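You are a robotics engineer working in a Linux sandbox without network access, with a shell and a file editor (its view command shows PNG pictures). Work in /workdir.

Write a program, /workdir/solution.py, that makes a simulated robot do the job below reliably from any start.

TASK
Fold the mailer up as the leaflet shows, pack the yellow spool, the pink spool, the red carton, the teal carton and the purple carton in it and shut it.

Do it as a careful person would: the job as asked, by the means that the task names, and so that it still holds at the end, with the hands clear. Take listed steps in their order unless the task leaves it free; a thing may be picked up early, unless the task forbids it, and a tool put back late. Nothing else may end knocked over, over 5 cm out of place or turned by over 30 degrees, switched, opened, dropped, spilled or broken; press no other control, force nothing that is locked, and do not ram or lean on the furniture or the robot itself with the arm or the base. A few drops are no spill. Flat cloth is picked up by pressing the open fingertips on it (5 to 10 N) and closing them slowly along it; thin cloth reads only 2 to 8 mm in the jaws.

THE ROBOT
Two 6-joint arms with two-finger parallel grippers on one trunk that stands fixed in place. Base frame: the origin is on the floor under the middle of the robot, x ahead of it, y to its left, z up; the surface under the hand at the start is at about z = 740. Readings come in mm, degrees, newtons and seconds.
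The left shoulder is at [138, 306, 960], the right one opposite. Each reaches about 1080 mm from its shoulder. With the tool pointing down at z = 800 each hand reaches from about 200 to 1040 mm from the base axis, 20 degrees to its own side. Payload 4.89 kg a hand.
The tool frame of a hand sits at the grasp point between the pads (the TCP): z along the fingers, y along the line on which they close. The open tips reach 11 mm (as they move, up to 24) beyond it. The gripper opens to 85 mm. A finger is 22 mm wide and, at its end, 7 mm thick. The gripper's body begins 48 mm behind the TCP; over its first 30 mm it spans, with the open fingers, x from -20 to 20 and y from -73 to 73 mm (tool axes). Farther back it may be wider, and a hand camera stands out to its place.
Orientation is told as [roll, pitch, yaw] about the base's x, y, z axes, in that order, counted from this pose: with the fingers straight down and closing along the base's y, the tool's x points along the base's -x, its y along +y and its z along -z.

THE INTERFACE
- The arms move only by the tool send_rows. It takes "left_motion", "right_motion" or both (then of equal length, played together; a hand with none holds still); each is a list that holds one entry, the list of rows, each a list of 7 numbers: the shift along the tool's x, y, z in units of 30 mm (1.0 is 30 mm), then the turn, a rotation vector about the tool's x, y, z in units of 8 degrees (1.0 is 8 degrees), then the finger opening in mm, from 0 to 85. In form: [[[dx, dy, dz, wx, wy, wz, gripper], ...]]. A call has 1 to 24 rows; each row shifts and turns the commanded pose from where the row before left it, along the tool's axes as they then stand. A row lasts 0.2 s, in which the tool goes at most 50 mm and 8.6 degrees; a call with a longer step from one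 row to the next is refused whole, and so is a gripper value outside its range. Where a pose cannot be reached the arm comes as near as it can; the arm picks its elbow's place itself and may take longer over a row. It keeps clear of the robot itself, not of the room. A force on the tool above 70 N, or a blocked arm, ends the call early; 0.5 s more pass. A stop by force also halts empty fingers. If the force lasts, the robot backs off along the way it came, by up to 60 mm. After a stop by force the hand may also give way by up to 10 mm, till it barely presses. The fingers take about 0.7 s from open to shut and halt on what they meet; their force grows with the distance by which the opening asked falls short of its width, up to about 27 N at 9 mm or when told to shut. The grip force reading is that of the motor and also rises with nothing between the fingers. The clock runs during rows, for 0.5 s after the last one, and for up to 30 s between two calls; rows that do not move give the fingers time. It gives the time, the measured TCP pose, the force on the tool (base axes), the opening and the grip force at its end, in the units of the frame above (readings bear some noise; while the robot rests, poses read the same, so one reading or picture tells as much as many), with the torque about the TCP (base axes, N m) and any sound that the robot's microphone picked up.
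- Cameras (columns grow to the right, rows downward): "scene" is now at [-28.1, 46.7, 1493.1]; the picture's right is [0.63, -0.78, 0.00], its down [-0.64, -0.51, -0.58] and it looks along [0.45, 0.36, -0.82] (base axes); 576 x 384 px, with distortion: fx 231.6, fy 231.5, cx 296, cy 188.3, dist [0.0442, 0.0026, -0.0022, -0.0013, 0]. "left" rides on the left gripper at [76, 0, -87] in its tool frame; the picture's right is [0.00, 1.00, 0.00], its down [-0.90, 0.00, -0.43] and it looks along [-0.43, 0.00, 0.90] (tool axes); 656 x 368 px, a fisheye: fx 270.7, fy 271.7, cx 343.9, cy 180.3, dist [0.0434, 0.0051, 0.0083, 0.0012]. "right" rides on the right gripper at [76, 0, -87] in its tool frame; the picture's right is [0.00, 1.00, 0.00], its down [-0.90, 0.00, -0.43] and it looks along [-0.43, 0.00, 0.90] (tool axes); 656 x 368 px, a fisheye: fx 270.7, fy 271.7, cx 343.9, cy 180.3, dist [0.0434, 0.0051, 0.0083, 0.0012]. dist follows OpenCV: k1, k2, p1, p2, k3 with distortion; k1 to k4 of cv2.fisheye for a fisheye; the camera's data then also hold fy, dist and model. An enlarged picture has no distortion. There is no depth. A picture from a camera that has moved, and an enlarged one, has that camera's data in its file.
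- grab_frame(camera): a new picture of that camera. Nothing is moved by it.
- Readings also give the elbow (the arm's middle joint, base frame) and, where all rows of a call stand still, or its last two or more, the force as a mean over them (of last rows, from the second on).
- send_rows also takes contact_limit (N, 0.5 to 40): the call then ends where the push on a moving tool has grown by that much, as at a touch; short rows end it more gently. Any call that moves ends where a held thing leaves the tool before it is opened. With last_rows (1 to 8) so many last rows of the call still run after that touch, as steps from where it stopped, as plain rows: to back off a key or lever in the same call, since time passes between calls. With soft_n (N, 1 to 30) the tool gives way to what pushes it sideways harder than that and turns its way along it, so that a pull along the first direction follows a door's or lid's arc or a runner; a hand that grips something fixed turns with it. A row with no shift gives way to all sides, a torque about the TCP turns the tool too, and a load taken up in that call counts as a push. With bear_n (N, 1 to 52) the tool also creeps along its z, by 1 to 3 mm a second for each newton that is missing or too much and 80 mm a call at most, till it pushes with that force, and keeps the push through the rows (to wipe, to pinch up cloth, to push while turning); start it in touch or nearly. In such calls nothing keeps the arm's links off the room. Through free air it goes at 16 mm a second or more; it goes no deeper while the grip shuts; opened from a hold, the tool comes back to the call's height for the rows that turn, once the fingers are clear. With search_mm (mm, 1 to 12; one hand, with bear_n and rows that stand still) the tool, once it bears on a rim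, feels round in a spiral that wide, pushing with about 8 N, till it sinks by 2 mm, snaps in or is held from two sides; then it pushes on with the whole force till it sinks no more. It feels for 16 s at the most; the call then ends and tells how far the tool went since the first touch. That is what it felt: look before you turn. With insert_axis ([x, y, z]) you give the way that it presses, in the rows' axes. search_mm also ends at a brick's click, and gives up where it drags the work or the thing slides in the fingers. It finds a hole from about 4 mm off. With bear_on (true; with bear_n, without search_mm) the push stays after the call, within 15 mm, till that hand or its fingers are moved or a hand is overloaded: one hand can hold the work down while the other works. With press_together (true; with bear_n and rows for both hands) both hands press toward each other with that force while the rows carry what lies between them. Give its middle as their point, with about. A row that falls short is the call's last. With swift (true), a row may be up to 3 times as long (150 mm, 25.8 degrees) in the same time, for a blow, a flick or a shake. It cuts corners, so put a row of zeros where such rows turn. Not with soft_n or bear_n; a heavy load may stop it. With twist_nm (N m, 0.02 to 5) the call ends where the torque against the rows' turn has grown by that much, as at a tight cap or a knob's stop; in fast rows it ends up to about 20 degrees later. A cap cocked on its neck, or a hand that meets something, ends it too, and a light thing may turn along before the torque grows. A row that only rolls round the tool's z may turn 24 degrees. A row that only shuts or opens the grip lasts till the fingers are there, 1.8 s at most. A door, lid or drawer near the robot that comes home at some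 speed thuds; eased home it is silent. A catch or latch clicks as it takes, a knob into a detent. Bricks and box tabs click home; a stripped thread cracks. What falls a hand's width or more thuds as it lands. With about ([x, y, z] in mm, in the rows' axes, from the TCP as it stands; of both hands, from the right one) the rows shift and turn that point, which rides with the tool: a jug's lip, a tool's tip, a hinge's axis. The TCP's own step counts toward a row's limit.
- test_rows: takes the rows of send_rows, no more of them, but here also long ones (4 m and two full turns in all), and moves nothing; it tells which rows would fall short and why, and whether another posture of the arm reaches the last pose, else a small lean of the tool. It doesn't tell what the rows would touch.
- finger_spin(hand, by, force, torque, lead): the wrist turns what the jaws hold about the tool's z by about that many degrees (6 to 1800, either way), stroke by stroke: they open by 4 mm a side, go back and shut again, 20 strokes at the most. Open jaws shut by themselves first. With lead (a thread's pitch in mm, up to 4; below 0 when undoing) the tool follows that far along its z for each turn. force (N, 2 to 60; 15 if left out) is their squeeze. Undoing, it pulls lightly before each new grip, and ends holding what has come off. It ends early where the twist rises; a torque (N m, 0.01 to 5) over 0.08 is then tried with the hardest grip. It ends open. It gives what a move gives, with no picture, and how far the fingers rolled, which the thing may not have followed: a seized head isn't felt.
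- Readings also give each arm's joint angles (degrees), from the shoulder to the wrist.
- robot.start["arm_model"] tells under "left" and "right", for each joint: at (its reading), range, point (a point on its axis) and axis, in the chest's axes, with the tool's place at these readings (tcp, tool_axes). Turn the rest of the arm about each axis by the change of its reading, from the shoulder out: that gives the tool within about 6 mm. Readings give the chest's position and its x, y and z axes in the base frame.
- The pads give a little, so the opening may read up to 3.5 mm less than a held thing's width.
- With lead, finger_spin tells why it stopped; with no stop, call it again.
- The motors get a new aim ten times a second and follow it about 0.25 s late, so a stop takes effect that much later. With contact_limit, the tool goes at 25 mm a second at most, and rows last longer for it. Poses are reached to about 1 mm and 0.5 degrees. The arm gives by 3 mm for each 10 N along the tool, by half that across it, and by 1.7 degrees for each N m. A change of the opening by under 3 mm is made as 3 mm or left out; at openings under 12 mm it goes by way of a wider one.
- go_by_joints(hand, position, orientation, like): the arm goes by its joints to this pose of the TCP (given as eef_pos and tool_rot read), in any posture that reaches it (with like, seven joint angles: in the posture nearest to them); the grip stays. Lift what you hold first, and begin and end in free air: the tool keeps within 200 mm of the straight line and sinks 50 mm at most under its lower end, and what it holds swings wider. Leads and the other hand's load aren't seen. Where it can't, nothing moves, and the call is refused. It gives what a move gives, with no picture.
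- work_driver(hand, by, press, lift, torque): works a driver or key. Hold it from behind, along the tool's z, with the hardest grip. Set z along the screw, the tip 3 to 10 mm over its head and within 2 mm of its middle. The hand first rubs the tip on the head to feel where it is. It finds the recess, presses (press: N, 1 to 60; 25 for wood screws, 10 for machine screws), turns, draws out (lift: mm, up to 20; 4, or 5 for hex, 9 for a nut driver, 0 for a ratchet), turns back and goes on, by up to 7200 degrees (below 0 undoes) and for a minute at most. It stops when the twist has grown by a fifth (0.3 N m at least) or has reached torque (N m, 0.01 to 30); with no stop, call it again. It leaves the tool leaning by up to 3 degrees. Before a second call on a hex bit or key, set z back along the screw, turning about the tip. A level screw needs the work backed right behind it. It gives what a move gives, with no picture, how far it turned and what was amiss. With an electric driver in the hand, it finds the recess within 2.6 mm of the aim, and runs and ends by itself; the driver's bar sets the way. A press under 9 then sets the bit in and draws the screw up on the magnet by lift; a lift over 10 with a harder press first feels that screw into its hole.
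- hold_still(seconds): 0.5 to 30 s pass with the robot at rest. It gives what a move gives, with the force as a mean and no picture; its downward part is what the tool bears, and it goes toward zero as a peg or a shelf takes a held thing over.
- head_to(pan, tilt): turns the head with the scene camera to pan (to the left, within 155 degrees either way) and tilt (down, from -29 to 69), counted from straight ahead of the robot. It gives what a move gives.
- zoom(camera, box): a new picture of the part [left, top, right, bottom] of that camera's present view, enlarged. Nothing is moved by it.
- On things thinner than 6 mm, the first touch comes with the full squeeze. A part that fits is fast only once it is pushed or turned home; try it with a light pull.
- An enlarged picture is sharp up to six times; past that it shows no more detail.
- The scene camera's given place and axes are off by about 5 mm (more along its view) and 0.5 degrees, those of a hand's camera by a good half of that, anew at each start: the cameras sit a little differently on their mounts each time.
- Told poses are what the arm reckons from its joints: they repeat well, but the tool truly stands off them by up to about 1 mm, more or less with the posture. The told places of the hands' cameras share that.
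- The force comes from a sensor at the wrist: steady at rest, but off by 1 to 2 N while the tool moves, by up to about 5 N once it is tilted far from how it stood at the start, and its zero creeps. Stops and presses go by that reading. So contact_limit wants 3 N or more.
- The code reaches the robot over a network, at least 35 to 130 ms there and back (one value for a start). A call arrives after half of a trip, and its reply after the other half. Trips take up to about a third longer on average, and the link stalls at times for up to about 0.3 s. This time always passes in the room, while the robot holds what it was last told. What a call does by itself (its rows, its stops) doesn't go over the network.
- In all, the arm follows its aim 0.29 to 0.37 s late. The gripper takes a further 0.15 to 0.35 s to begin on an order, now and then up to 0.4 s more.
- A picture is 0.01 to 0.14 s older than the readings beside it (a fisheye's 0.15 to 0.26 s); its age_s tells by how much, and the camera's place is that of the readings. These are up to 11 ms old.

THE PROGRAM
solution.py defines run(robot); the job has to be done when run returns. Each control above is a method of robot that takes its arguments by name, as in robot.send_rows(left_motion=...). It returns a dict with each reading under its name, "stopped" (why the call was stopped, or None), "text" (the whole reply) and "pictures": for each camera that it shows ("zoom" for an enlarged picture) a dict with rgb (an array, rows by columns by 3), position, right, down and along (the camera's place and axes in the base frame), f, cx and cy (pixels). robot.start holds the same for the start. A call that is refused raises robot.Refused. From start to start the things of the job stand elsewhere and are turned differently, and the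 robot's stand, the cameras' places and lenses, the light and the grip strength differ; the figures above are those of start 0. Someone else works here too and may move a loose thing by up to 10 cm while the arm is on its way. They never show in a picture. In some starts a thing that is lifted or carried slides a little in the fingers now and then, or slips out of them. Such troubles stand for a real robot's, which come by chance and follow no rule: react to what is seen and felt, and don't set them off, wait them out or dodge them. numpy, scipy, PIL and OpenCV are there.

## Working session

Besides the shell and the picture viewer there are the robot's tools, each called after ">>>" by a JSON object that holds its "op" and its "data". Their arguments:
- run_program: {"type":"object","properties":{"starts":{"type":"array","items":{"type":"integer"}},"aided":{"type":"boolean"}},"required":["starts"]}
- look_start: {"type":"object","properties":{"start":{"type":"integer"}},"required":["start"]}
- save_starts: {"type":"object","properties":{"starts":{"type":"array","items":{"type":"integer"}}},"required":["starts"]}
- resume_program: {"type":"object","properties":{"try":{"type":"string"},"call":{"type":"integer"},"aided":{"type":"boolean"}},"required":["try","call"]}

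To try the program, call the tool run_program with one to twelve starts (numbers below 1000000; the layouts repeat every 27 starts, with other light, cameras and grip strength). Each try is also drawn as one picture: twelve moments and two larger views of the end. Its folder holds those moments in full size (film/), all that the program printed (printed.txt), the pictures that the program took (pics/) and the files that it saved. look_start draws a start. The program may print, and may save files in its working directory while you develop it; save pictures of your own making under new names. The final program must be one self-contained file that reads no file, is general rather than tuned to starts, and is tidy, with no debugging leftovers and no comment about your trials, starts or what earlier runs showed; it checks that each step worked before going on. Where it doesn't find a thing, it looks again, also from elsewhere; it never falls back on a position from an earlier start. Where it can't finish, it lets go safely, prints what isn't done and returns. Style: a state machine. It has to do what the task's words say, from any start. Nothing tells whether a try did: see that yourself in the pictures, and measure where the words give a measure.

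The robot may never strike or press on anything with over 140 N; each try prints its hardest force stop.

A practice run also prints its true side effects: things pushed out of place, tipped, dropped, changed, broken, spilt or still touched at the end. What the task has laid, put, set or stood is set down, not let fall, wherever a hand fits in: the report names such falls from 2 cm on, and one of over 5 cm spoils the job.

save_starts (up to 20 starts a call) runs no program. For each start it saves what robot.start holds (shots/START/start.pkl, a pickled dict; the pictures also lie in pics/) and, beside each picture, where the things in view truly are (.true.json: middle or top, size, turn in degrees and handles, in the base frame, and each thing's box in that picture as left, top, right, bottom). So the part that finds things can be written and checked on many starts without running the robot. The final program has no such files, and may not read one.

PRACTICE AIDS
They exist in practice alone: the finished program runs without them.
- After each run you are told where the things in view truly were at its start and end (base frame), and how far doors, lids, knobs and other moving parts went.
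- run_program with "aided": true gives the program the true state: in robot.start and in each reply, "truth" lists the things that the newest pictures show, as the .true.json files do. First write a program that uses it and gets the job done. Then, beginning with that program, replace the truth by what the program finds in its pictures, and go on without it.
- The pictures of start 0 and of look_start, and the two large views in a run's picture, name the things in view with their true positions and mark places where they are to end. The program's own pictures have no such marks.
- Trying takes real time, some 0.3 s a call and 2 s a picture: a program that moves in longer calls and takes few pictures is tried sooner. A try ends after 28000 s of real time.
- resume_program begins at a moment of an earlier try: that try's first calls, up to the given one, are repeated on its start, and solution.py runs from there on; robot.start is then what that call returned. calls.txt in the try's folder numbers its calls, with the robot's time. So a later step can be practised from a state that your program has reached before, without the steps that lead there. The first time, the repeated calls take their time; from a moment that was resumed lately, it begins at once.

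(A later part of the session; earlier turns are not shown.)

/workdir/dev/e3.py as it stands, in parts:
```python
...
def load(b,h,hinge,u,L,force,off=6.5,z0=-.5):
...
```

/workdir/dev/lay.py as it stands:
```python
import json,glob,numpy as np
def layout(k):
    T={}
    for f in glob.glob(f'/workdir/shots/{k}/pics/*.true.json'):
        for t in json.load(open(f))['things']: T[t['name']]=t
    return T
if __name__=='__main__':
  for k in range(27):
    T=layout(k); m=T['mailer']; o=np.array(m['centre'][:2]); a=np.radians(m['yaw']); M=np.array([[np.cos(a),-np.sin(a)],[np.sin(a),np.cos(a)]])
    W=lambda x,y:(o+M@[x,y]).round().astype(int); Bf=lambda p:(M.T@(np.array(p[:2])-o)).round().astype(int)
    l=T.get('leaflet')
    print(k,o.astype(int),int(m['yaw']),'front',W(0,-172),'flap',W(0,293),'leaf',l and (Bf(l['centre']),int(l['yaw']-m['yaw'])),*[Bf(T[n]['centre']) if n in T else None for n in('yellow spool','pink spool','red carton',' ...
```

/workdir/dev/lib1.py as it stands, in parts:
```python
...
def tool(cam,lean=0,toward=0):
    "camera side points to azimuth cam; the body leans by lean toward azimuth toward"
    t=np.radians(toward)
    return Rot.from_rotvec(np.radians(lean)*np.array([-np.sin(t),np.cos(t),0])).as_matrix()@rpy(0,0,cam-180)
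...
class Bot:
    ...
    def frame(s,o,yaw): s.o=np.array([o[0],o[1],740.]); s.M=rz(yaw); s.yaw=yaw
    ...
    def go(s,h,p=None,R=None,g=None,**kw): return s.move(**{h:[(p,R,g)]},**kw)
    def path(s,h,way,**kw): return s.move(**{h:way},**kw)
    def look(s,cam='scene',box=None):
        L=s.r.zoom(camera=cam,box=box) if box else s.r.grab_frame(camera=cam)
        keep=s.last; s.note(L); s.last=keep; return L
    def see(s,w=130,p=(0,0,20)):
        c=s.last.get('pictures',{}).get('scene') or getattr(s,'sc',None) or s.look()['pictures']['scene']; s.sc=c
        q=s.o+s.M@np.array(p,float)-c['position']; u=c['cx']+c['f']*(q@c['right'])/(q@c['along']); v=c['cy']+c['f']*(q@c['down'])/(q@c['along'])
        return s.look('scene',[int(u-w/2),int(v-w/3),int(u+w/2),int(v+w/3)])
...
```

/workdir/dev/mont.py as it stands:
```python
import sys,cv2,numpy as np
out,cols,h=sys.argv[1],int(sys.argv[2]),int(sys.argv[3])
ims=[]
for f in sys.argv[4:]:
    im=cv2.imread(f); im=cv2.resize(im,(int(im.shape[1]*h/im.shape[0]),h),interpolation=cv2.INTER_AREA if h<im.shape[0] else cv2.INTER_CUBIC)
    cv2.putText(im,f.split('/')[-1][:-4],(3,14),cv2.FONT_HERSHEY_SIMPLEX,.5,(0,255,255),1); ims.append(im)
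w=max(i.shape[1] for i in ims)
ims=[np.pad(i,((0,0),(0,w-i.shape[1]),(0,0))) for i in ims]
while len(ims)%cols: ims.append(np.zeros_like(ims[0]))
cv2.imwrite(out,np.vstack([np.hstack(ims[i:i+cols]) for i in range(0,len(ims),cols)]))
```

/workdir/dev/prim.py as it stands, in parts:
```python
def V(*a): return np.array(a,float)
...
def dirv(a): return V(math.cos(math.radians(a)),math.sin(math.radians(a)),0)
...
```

```bash
cd /workdir
cat > dev/e25.py <<'E'
def run(robot):
    b=Bot(robot); b.see(260,(0,60,0)); b.see(110,(70,200,0)); b.see(110,(70,-90,0)); b.see(110,(-70,100,0))
    for h,sx in(('left',-1),('right',1)):
        for cam in(-90,90 if 0 else (180 if sx<0 else 0),(120 if sx<0 else 70)):
            R=tool(cam,20,cam+180)
            b.go(h,V(0,60,190)-dirv(cam)*40,R,0,hold=2,quiet=True); b.look(h)
        b.go(h,V(260*sx,0,200),tool(-90),quiet=True)
    b.look()
    for h,n in(('left','yellow spool'),('left','pink spool'),('right','red carton'),('right','teal carton'),('right','purple carton')):
        p=b.M.T@(np.array(b.T[n]['centre'])-b.o)
        b.go(h,p+Z*100,tool(-90),70,hold=2,quiet=True); b.look(h)
    json.dump(b.T,open('truth.json','w'))
E
dev/mk dev/prim.py dev/e25.py; python3 - <<'E'
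import sys; sys.path.insert(0,'/workdir/dev')
from lay import layout
for n,t in layout(7).items(): print(n,t['size'],t.get('foot_top_z'))
print({tuple(layout(k)['mailer']['foot_top_z']) for k in range(27)},{tuple(layout(k)['mailer']['size']) for k in range(27)})
E
```

```text
10:40:45
mailer [203.0, 143.0, 3.0] [740.0, 743.0]
yellow spool [50.0, 50.0, 17.0] [740.0, 757.0]
mailer inside [176.0, 106.0] None
pink spool [50.0, 50.0, 17.0] [740.0, 757.0]
red carton [52.0, 36.0, 17.0] [740.0, 757.0]
teal carton [52.0, 36.0, 17.0] [740.0, 757.0]
purple carton [75.0, 32.0, 17.0] [740.0, 757.0]
leaflet [420.0, 193.0, 265.0] [740.0, 1005.0]Traceback (most recent call last):
  File "<stdin>", line 3, in <module>
KeyError: 'size'
```

>>> {"op": "run_program", "data": {"starts": [7,41], "aided": true}}

```text
start 7: the program ran to its end; ended at 35 s after 29 calls; force stops 0; side effects: none; picture: runs/045_start7/film.png
truly, at the start (base frame, mm): mailer middle [592.0, 5.0, 741.0], turned -106.0 degrees; yellow spool middle [690.0, 252.0, 748.0], turned 87.0 degrees; mailer inside top [593.0, 4.0, 743.0], turned -106.0 degrees; pink spool middle [618.0, 339.0, 748.0], turned -31.0 degrees; red carton middle [456.0, -227.0, 748.0], turned -123.0 degrees; teal carton middle [597.0, -313.0, 748.0], turned 172.0 degrees; purple carton middle [727.0, -289.0, 748.0], turned 61.0 degrees; leaflet middle [864.0, 358.0, 873.0], turned -86.0 degrees; mailer right side middle [557.0, -116.0, 741.0], turned to 0.0 degrees (shut 90.0, open 0.0); mailer right front ear middle [463.0, -89.0, 741.0], turned to -0.0 degrees (shut 90.0, open 0.0); mailer right back ear middle [648.0, -142.0, 741.0], turned to 0.0 degrees (shut 90.0, open 0.0); mailer left side middle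 [627.0, 125.0, 741.0], turned to 0.0 degrees (shut 90.0, open 0.0); red bead pot middle [615.0, 510.0, 753.0], turned -90.0 degrees; mailer left front ear middle [533.0, 152.0, 741.0], turned to -0.0 degrees (shut 90.0, open 0.0); mailer left back ear middle [718.0, 99.0, 741.0], turned to 0.0 degrees (shut 90.0, open 0.0); mailer right lid wing middle [742.0, -159.0, 741.0], turned to 0.0 degrees (shut 90.0, open 0.0)
truly, at the end (base frame, mm): mailer middle [592.0, 5.0, 741.0], turned -106.0 degrees; yellow spool middle [690.0, 252.0, 748.0], turned 87.0 degrees; mailer inside top [593.0, 4.0, 743.0], turned -106.0 degrees; pink spool middle [618.0, 339.0, 748.0], turned -31.0 degrees; red carton middle [456.0, -227.0, 748.0], turned -123.0 degrees; teal carton middle [597.0, -313.0, 748.0], turned 172.0 degrees; purple carton middle [727.0, -289.0, 748.0], turned 61.0 degrees; mailer right lid wing middle [742.0, -159.0, 741.0], turned to 0.0 degrees (shut 90.0, open 0.0); red bead pot middle [615.0, 510.0, 753.0], turned -90.0 degrees; mailer right back ear middle [648.0, -142.0, 741.0], turned to 0.0 degrees (shut 90.0, open 0.0); bell sinker middle [505.0, 510.0, 753.0], turned -90.0 degrees; leaflet middle [864.0, 358.0, 873.0], turned -86.0 degrees; mailer left front ear middle [533.0, 152.0, 741.0], turned to -0.0 degrees (shut 90.0, open 0.0); mailer left side middle [627.0, 125.0, 741.0], turned to 0.0 degrees (shut 90.0, open 0.0); blue swivel pot middle [615.0, 580.0, 753.0], turned -90.0 degrees; mailer right side middle [557.0, -116.0, 741.0], turned to 0.0 degrees (shut 90.0, open 0.0)
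truly, parts that move: mailer right side turns from 90 (shut) to 0 (open) degrees: 0 at the start, 0 to 0 on the way, 0 at the end; mailer right front ear turns from 90 (shut) to 0 (open) degrees: -0 at the start, -0 to -0 on the way, -0 at the end; mailer right back ear turns from 90 (shut) to 0 (open) degrees: 0 at the start, 0 to 0 on the way, 0 at the end; mailer left side turns from 90 (shut) to 0 (open) degrees: 0 at the start, 0 to 0 on the way, 0 at the end; mailer left front ear turns from 90 (shut) to 0 (open) degrees: -0 at the start, -0 to -0 on the way, -0 at the end; mailer left back ear turns from 90 (shut) to 0 (open) degrees: 0 at the start, 0 to 0 on the way, 0 at the end; mailer right lid wing turns from 90 (shut) to 0 (open) degrees: 0 at the start, 0 to 0 on the way, 0 at the end; mailer back wall turns from 90 (shut) to 0 (open) degrees: -0 at the start, -0 to -0 on the way, -0 at the end
SHORT ['left hand out of reach, approached as far as the arm can: row 1 (row 1: the arm would meet the other arm; short by 5.0 mm and 6.0 degrees)']

start 41: the program ran to its end; ended at 41 s after 29 calls; force stops 0; side effects: none; picture: runs/045_start41/film.png
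truly, at the start (base frame, mm): mailer middle [426.0, 31.0, 741.0], turned -87.0 degrees; yellow spool middle [546.0, 274.0, 748.0], turned 2.0 degrees; mailer inside top [428.0, 31.0, 743.0], turned -87.0 degrees; pink spool middle [309.0, 229.0, 748.0], turned -6.0 degrees; red carton middle [454.0, -235.0, 748.0], turned -16.0 degrees; teal carton middle [366.0, -307.0, 748.0], turned 8.0 degrees; purple carton middle [548.0, -317.0, 748.0], turned 27.0 degrees; leaflet middle [776.0, 353.0, 873.0], turned -92.0 degrees; mailer left lid wing middle [609.0, 155.0, 741.0], turned to 0.0 degrees (shut 90.0, open 0.0); mailer left back ear middle [515.0, 161.0, 741.0], turned to 0.0 degrees (shut 90.0, open 0.0); mailer right back ear middle [527.0, -90.0, 741.0], turned to 0.0 degrees (shut 90.0, open 0.0); mailer right side middle [432.0, -95.0, 741.0], turned to 0.0 degrees (shut 90.0, open 0.0); mailer lid middle [612.0, 40.0, 741.0], turned to -0.0 degrees (shut 90.0, open 0.0); mailer lid flap middle [698.0, 44.0, 741.0], turned to 0.0 degrees (shut 90.0, open 0.0); red bead pot middle [515.0, 510.0, 753.0], turned -90.0 degrees; mailer left side middle [420.0, 156.0, 741.0], turned to 0.0 degrees (shut 90.0, open 0.0)
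truly, at the end (base frame, mm): mailer middle [426.0, 31.0, 741.0], turned -87.0 degrees; yellow spool middle [546.0, 274.0, 748.0], turned 2.0 degrees; mailer inside top [428.0, 31.0, 743.0], turned -87.0 degrees; pink spool middle [309.0, 229.0, 748.0], turned -6.0 degrees; red carton middle [454.0, -235.0, 748.0], turned -16.0 degrees; teal carton middle [366.0, -307.0, 748.0], turned 8.0 degrees; purple carton middle [548.0, -317.0, 748.0], turned 27.0 degrees; mailer left front ear middle [322.0, 151.0, 741.0], turned to -0.0 degrees (shut 90.0, open 0.0); mailer left side middle [420.0, 156.0, 741.0], turned to 0.0 degrees (shut 90.0, open 0.0); mailer front wall middle [330.0, 26.0, 741.0], turned to -0.0 degrees (shut 90.0, open 0.0); mailer wall top middle [303.0, 25.0, 741.0], turned to -0.0 degrees (shut 90.0, open 0.0); mailer inner wall middle [276.0, 23.0, 741.0], turned to -0.0 degrees (shut 90.0, open 0.0); mailer left back ear middle [515.0, 161.0, 741.0], turned to 0.0 degrees (shut 90.0, open 0.0); mailer right back ear middle [527.0, -90.0, 741.0], turned to 0.0 degrees (shut 90.0, open 0.0); mailer right side middle [432.0, -95.0, 741.0], turned to 0.0 degrees (shut 90.0, open 0.0); mailer right lid wing middle [621.0, -75.0, 741.0], turned to 0.0 degrees (shut 90.0, open 0.0)
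truly, parts that move: mailer left lid wing turns from 90 (shut) to 0 (open) degrees: 0 at the start, 0 to 0 on the way, 0 at the end; mailer left back ear turns from 90 (shut) to 0 (open) degrees: 0 at the start, 0 to 0 on the way, 0 at the end; mailer right back ear turns from 90 (shut) to 0 (open) degrees: 0 at the start, 0 to 0 on the way, 0 at the end; mailer right side turns from 90 (shut) to 0 (open) degrees: 0 at the start, 0 to 0 on the way, 0 at the end; mailer lid turns from 90 (shut) to 0 (open) degrees: -0 at the start, -0 to -0 on the way, -0 at the end; mailer lid flap turns from 90 (shut) to 0 (open) degrees: 0 at the start, 0 to 0 on the way, 0 at the end; mailer left side turns from 90 (shut) to 0 (open) degrees: 0 at the start, 0 to 0 on the way, 0 at the end; mailer back wall turns from 90 (shut) to 0 (open) degrees: -0 at the start, -0 to -0 on the way, -0 at the end
```

```bash
cd /workdir/runs/045_start41/pics; ls *.png | tr '\n' ' '; python3 ../../../dev/mont.py /workdir/dev/m.png 3 368 $(ls *left.png *right.png | sed -n '3p;4p;7p;9p;11p;13p'); cat $(ls *zoom.json | head -1) | head -c 700; cd /workdir; python3 - <<'E'
import pickle
s=pickle.load(open('shots/7/start.pkl','rb'))
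for k,c in s['pictures'].items(): print(k,{a:(b if a!='rgb' else b.shape) for a,b in c.items()})
print([k for k in s])
E
```

```text
000_left.png 000_right.png 000_scene.png 001_zoom.png 002_zoom.png 003_zoom.png 004_zoom.png 006_left.png 009_left.png 011_left.png 015_right.png 018_right.png 020_right.png 023_scene.png 025_left.png 027_left.png 030_right.png 032_right.png 035_right.png {"position": [-15.5, -0.2, 1488.6], "right": [-0.0034, -1.0, 0.0], "down": [-0.8505, 0.0029, -0.526], "along": [0.526, -0.0018, -0.8505], "f": 580.2, "cx": 311.0, "cy": 213.0, "age_s": 0.035}scene {'position': array([-8.3000e+00, -1.0000e+00,  1.4973e+03]), 'right': array([-0.0129, -0.9999,  0.    ]), 'down': array([-0.7835,  0.0101, -0.6213]), 'along': array([ 0.6212, -0.008 , -0.7836]), 'f': 298.7, 'cx': 296.0, 'cy': 188.3, 'fy': 298.7, 'dist': array([ 0.0442,  0.0026, -0.0022, -0.0013,  0.    ]), 'model': 'radial', 'age_s': 0.091, 'rgb': (384, 576, 3)}
right {'position': array([ 448.4, -196.5, 1166.3]), 'right': array([-0.001 ,  1.    ,  0.0014]), 'down': array([9.027e-01, 3.000e-04, 4.304e-01]), 'along': array([ 0.4304,  0.0017, -0.9027]), 'f': 270.7, 'cx': 343.9, 'cy': 180.3, 'fy': 271.7, 'dist': array([0.0434, 0.0051, 0.0083, 0.0012]), 'model': 'fisheye', 'age_s': 0.197, 'rgb': (368, 656, 3)}
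left {'position': array([ 582.2,  303.3, 1152.4]), 'right': array([-7.e-04,  1.e+00,  1.e-04]), 'down': array([9.034e-01, 7.000e-04, 4.288e-01]), 'along': array([ 4.288e-01,  3.000e-04, -9.034e-01]), 'f': 270.7, 'cx': 343.9, 'cy': 180.3, 'fy': 271.7, 'dist': array([0.0434, 0.0051, 0.0083, 0.0012]), 'model': 'fisheye', 'age_s': 0.246, 'rgb': (368, 656, 3)}
['stopped', 'text', 'time_s', 'left_eef_pos', 'left_tool_rot', 'left_ft_force', 'left_wrist_torque', 'left_gripper_width', 'left_gripper_force', 'left_joint angles', 'left_elbow', 'right_eef_pos', 'right_tool_rot', 'right_ft_force', 'right_wrist_torque', 'right_gripper_width', 'right_gripper_force', 'right_joint angles', 'right_elbow', 'chest position', 'chest axes', 'head pan, tilt', 'pictures', 'arm_model']
```

View /workdir/dev/m.png

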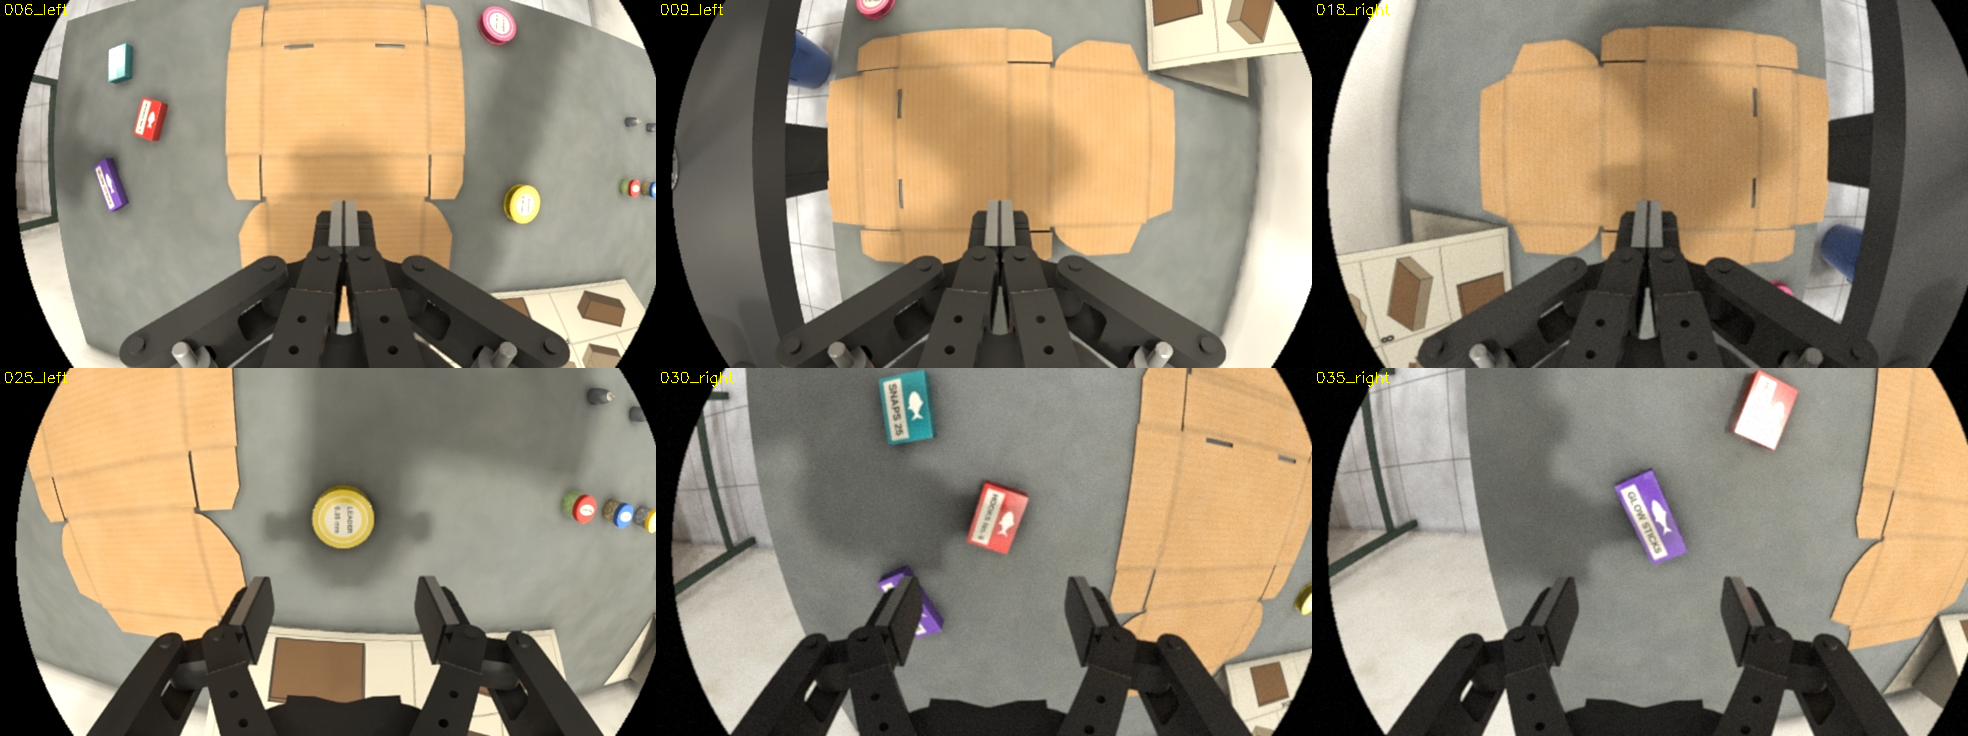

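```bash
mkdir -p /workdir/src; cd /workdir/src; cat > a_base.py <<'E'
"""Folds a card mailer, packs five things into it and shuts it.

Lengths are in mm, angles in degrees, forces in N. The mailer's own frame has its origin on the bench
under the middle of the base panel, x to the mailer's right and y toward the lid.
"""
import itertools
import math

import cv2
import numpy as np
from scipy import ndimage, optimize
from scipy.spatial.transform import Rotation

BENCH_Z = 740.0
HANDS = ("left", "right")
OTHER = {"left": "right", "right": "left"}


class Failed(Exception):
    """A step did not work."""


# ---------------------------------------------------------------- geometry

def vec(*values):
    return np.array(values, float)


X, Y, Z = np.eye(3)


def sin(angle):
    return math.sin(math.radians(angle))


def cos(angle):
    return math.cos(math.radians(angle))


def wrap(angle):
    return (angle + 180) % 360 - 180


def heading(angle):
    return vec(cos(angle), sin(angle), 0)


def azimuth(v):
    return math.degrees(math.atan2(v[1], v[0]))


def spin(axis, angle):
    return Rotation.from_rotvec(np.radians(angle) * np.asarray(axis, float)).as_matrix()


def from_rpy(rpy):
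    return Rotation.from_euler("xyz", rpy, degrees=True).as_matrix() @ np.diag([-1.0, 1.0, -1.0])


def tool(camera, lean=0, toward=0):
    """Tool axes, fingers down: the camera's side faces one azimuth and the hand leans toward another."""
    return spin(heading(toward + 90), lean) @ from_rpy([0, 0, camera - 180])


class Frame:
    """Axes standing on the bench. With mirror=-1, x is reversed and the two hands swap their parts."""

    def __init__(self, pose=(0, 0, 0), mirror=1):
        self.origin = vec(pose[0], pose[1], BENCH_Z)
        self.axes = spin(Z, pose[2]) * vec(mirror, 1, 1)
        self.mirror = mirror
        self.left, self.right = HANDS[::mirror]

    def point(self, p):
        return self.origin + np.asarray(p, float) @ self.axes.T

    def local(self, p):
        return (np.asarray(p, float) - self.origin) @ self.axes

    def tool(self, axes):
        return self.axes @ axes * vec(1, self.mirror, 1)

    def local_tool(self, axes):
        return self.axes.T @ axes * vec(1, self.mirror, 1)


# ---------------------------------------------------------------- the mailer

THICK = 3.0
SIDE_X, SIDE_LEN = 101.5, 48.2
EAR_Y = 68.2
WALL_Y, WALL_LEN, TOP_LEN, INNER_LEN = 71.5, 48.0, 7.0, 45.5
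LID_LEN, FLAP_LEN = 133.1, 40.4
WING_X, WING_LEN = 96.8, 41.2
FLAP_Y = WALL_Y + WALL_LEN + LID_LEN
SIGN = {"left": -1, "right": 1}


def both_halves(half):
    return half + [(-x, y) for x, y in reversed(half)]


def make_panels():
    """Each panel's parent, a point on its crease, its direction away from the crease and its flat outline."""
    panels = {
        "base": (None, (0, 0), (0, 1), both_halves([(101.5, -71.5), (101.5, 71.5)])),
        "front wall": ("base", (0, -71.5), (0, -1), both_halves([(103, -119.5), (103, -71.5)])),
        "wall top": ("front wall", (0, -119.5), (0, -1), both_halves([(100, -126.5), (100, -119.5)])),
        "inner wall": ("wall top", (0, -126.5), (0, -1), both_halves(
            [(39, -172), (41, -175), (71, -175), (73, -172), (96, -172), (99, -126.5)])),
        "back wall": ("base", (0, 71.5), (0, 1), both_halves([(103, 71.5), (103, 119.5)])),
        "lid": ("back wall", (0, 119.5), (0, 1), both_halves([(96.8, 119.5), (96.8, 252.6)])),
        "flap": ("lid", (0, 252.6), (0, 1), both_halves([(93, 252.6), (81, 293)])),
    }
    for side, s in SIGN.items():
        def placed(outline):
            return [(s * x, y) for x, y in outline][::s]
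        panels[f"{side} side"] = ("base", (s * 101.5, 0), (s, 0), placed(
            [(101.5, -68.2), (149.7, -68.2), (149.7, 68.2), (101.5, 68.2)]))
        panels[f"{side} front ear"] = (f"{side} side", (0, -68.2), (0, -1), placed(
            [(104, -128), (138, -128), (148, -108), (148, -68.2), (104, -68.2)]))
        panels[f"{side} back ear"] = (f"{side} side", (0, 68.2), (0, 1), placed(
            [(104, 68.2), (148, 68.2), (148, 103), (138, 123), (104, 123)]))
        panels[f"{side} wing"] = ("lid", (s * 96.8, 0), (s, 0), placed(
            [(96.8, 127), (112, 132), (126, 145), (138, 170), (138, 231), (96.8, 245)]))
    return panels


PANELS = make_panels()


def panel_frames(angles):
    """The turn and shift that take each panel from the flat blank to its folded place."""
    frames = {"base": (np.eye(3), np.zeros(3))}
    for name, (parent, crease, out, _) in PANELS.items():
        if parent:
            turn, shift = frames[parent]
            fold, pivot = spin(vec(out[1], -out[0], 0), angles.get(name, 0)), vec(*crease, THICK / 2)
            frames[name] = (turn @ fold, shift + turn @ (pivot - fold @ pivot))
    return frames


def rim(name, gap):
    """Points along a panel's flat outline, with the outline's direction at each."""
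    corners = np.array([(*p, 0) for p in PANELS[name][3]], float)
    points, along = [], []
    for a, b in zip(corners, np.roll(corners, -1, 0)):
        length = np.linalg.norm(b - a)
        count = max(1, round(length / gap))
        points += [a + (b - a) * (i + 0.5) / count for i in range(count)]
        along += [(b - a) / length] * count
    return np.array(points), np.array(along)
E
cat > b_arm.py <<'E'


# ---------------------------------------------------------------- the arms

TIP = vec(0, 0, 23.8)
JOINT_RANGE = vec([-170, 170], [-95, 112], [2, 164], [-66, 273], [-170, 170], [-175, 175])


def shoulder(hand):
    return vec(60, -420 * SIGN[hand], 960)


def tip_depth(opening):
    """How far the fingertips reach beyond the TCP."""
    return -33.1 + math.sqrt(57.2 ** 2 - (opening / 2 - 5.5) ** 2)


def dot(a, b):
    return (a * b).sum(-1)


def solve_arm(hand, tcp, axes):
    """Joint angles, spare reach and the points of the links, for any number of poses."""
    flip = vec(1, -SIGN[hand], 1)
    tcp, x, z = tcp * flip, axes[..., 0] * flip, axes[..., 2] * flip
    root, wrist3 = shoulder("left"), tcp - 242 * z
    d = wrist3 - root
    q1 = -np.arctan2(d[..., 1], d[..., 0]) - np.arcsin(np.minimum(134 / np.hypot(d[..., 0], d[..., 1]), 1))
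    ahead = np.stack([np.cos(q1), -np.sin(q1), 0 * q1], -1)
    across = np.stack([np.sin(q1), np.cos(q1), 0 * q1], -1)
    link = np.cross(z, across)
    link /= np.linalg.norm(link, axis=-1, keepdims=True)
    wrist2 = wrist3 - 100 * link
    u, v = dot(wrist2 - root, ahead), wrist2[..., 2] - root[2]
    q3 = np.arccos(np.clip((u * u + v * v - 425 ** 2 - 392 ** 2) / (2 * 425 * 392), -1, 1))
    q2 = np.arctan2(u, v) - np.arctan2(392 * np.sin(q3), 425 + 392 * np.cos(q3))
    q4 = q2 + q3 + np.pi / 2 - np.arctan2(dot(link, ahead), link[..., 2])
    q5 = np.arccos(-dot(z, across))
    q6 = np.arctan2(dot(np.cross(link, x), z), -dot(link, x))
    elbow = root + 425 * (ahead * np.sin(q2)[..., None] + Z * np.cos(q2)[..., None])
    points = (wrist3, wrist2, wrist2 + 127 * across, elbow - 7 * across, elbow - 138 * across, root - 138 * across)
    return np.degrees(np.stack([q1, q2, q3, q4, q5, q6], -1)), 817 - np.hypot(u, v), [p * flip for p in points]


def hand_balls(opening):
    """Spheres (x, y, z, radius) that fill the hand, in the tool's frame."""
    tip, knuckle = tip_depth(opening), 60 + 14 * opening / 85
    finger = [(opening / 2 + 4, tip - 11, 12), (opening / 2 + 7, tip - 32, 15),
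              (knuckle * 0.4 + opening * 0.32, tip - 55, 17), (knuckle - 19, tip - 84 + opening / 4, 20),
              (20, -90, 27)]
    body = [(0, 0, -65, 24), (0, 0, -118, 42), (0, 0, -155, 42), (0, 0, -195, 42),
            (80, 0, -102, 30), (45, 0, -120, 22), (-38, 0, -105, 28)]
    return np.array([(0, s * y, z, r) for y, z, r in finger for s in (1, -1)] + body)


def arm_balls(hand, tcp, axes, opening):
    """Joint angles, spare reach and the spheres that fill hand and arm."""
    joints, spare, (wrist3, wrist2, wrist1, elbow2, elbow1, top) = solve_arm(hand, tcp, axes)
    own = hand_balls(opening)
    centres, radii = [tcp[..., None, :] + own[:, :3] @ np.swapaxes(axes, -1, -2)], [own[:, 3]]
    for a, b, places, radius in ((tcp, wrist3, (1, 1.12), 44), (wrist3, wrist2, (0.5, 1, 1.15), 44),
                                 (wrist2, wrist1, (-0.15, 0.5, 1, 1.12), 44),
                                 (wrist1, elbow2, np.linspace(0.12, 1, 7), 50),
                                 (elbow1, top, np.linspace(0, 1, 7), 65)):
        t = np.array(places)[:, None]
        centres.append(a[..., None, :] * (1 - t) + b[..., None, :] * t)
        radii.append(np.full(len(t), radius))
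    centres = np.concatenate(centres, -2)
    radii = np.broadcast_to(np.concatenate(radii)[:, None], centres.shape[:-1] + (1,))
    return joints, spare, np.concatenate([centres, radii], -1)


def ball_gap(a, b):
    apart = np.linalg.norm(a[..., :, None, :3] - b[..., None, :, :3], axis=-1)
    return (apart - a[..., :, None, 3] - b[..., None, :, 3]).min((-1, -2))


def joint_room(joints):
    return np.minimum(joints - JOINT_RANGE[:, 0], JOINT_RANGE[:, 1] - joints).min(-1)
E
cat > c_view.py <<'E'


# ---------------------------------------------------------------- pictures

class View:
    """One picture with its camera, and a mask of the pixels that the robot does not hide."""

    def __init__(self, picture, camera, mount, readings, errors):
        self.camera, self.mount, self.errors, self.lens = camera, mount, errors, picture
        self.rgb = np.asarray(picture["rgb"], np.float32)
        self.told_position = np.array(picture["position"], float)
        self.told_axes = np.array([picture[k] for k in ("right", "down", "along")], float)
        self.white = np.ones(3)
        self.clear = np.ones(self.rgb.shape[:2], np.uint8)
        for hand in HANDS:
            self.hide(hand, readings)

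    def placement(self):
        error = self.errors[self.camera]
        turn = spin(self.mount @ error[3:], 1)
        return self.told_position + self.mount @ error[:3], self.told_axes @ turn.T

    def project(self, points):
        position, axes = self.placement()
        x, y, z = np.moveaxis((points - position) @ axes.T, -1, 0)
        lens, k = self.lens, self.lens.get("dist")
        if lens.get("model") == "fisheye":
            r = np.hypot(x, y) + 1e-9
            t = np.minimum(np.arctan2(r, z), 1.5)
            scale = t * np.polyval([*k[::-1], 1], t * t) / r
            u, v = x * scale, y * scale
        else:
            u, v = np.clip(np.stack([x, y]) / np.maximum(z, 1e-3), -3, 3)
            if k is not None:
                r2 = u * u + v * v
                scale = 1 + r2 * (k[0] + r2 * (k[1] + r2 * k[4]))
                u, v = (u * scale + 2 * k[2] * u * v + k[3] * (r2 + 2 * u * u),
                        v * scale + 2 * k[3] * u * v + k[2] * (r2 + 2 * v * v))
        return np.stack([u * lens["f"] + lens["cx"], v * lens.get("fy", lens["f"]) + lens["cy"]], -1)

    def hide(self, hand, readings):
        tcp, axes = vec(*readings[f"{hand}_eef_pos"]), from_rpy(readings[f"{hand}_tool_rot"])
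        opening = float(np.clip(readings[f"{hand}_gripper_width"], 0, 85))
        balls = arm_balls(hand, tcp, axes, opening)[2]
        if hand == self.camera:
            balls = balls[:11]
            centre = (round(self.lens["cx"]), round(self.lens["cy"]))
            self.clear &= cv2.circle(np.zeros_like(self.clear), centre, round(self.lens["f"] * 1.15), 1, -1)
        position, looking = self.placement()
        ring = np.linspace(0, 2 * np.pi, 12, endpoint=False)[:, None]
        for *centre, radius in balls:
            ray = centre - position
            if ray @ looking[2] > 0.2 * np.linalg.norm(ray):
                a = np.cross(ray, looking[0])
                b = np.cross(ray, a)
                circle = np.cos(ring) * a / np.linalg.norm(a) + np.sin(ring) * b / np.linalg.norm(b)
                outline = self.project(centre + circle * (radius * 1.2 + 2))
                cv2.fillPoly(self.clear, [np.round(outline).astype(np.int32)], 0)

    def sample(self, image, pixels):
        flat = pixels.reshape(-1, pixels.shape[-2], 2).astype(np.float32)
        values = cv2.remap(image, flat[..., 0], flat[..., 1], cv2.INTER_LINEAR)
        return values.reshape(pixels.shape[:-1] + image.shape[2:])

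    def seen(self, pixels):
        return self.sample(self.clear.astype(np.float32), pixels) > 0.99

    def balance(self, points):
        """Takes the colour of the bench, which most of these points show, as grey."""
        pixels = self.project(points)
        colours = self.sample(self.rgb, pixels)[self.seen(pixels)]
        grey = colours[np.ptp(colours, axis=1) < 0.25 * colours.max(1)]
        if len(grey) > 20:
            self.white = np.median(grey, 0)

    def brownness(self):
        """About 1 on the card, in light or shade, and 0 on the bench."""
        r, g, b = np.moveaxis(cv2.GaussianBlur(self.rgb, (0, 0), 0.6) / self.white.astype(np.float32), -1, 0)
        return (r - b) / (r + b + 0.15) / np.float32(0.28)
E
cat a_base.py b_arm.py c_view.py > ../dev/S.py; cd ../dev; cat > util.py <<'E'
import json,pickle,numpy as np,cv2
def loadpic(f):
    c=json.load(open(f[:-4]+'.json')); c['rgb']=cv2.imread(f)[:,:,::-1].copy(); return c
FAR={f'{h}_{k}':v for h,s in(('left',1),('right',-1)) for k,v in(('eef_pos',[0,s*1000,900]),('tool_rot',[0,0,0]),('gripper_width',0))}
E
cat > t1.py <<'E'
from S import *
from util import *
d='/workdir/runs/045_start7/pics/'
err={c:np.zeros(6) for c in('scene','left','right')}
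fr=Frame((592,5,-106))
ims=[]
for f,xr,yr in(('002',(40,160),(100,305)),('003',(20,160),(-185,20))):
    v=View(loadpic(d+f+'_zoom.png'),'scene',np.eye(3),FAR,err)
    s=4.5; gx,gy=np.meshgrid(np.arange(*xr,1/s),np.arange(*yr,1/s)[::-1])
    im=v.sample(v.rgb,v.project(fr.point(np.stack([gx,gy,gx*0+3],-1)))).astype(np.uint8)[:,:,::-1].copy()
    for n,p in PANELS.items(): cv2.polylines(im,[np.array([((x-xr[0])*s*8,(yr[1]-y)*s*8) for x,y in p[3]]).astype(np.int32)],True,(255,0,0),1,cv2.LINE_AA,3)
    ims.append(im)
cv2.imwrite('m.png',np.hstack(ims))
E
python3 t1.py
```

```text
(no output)
```

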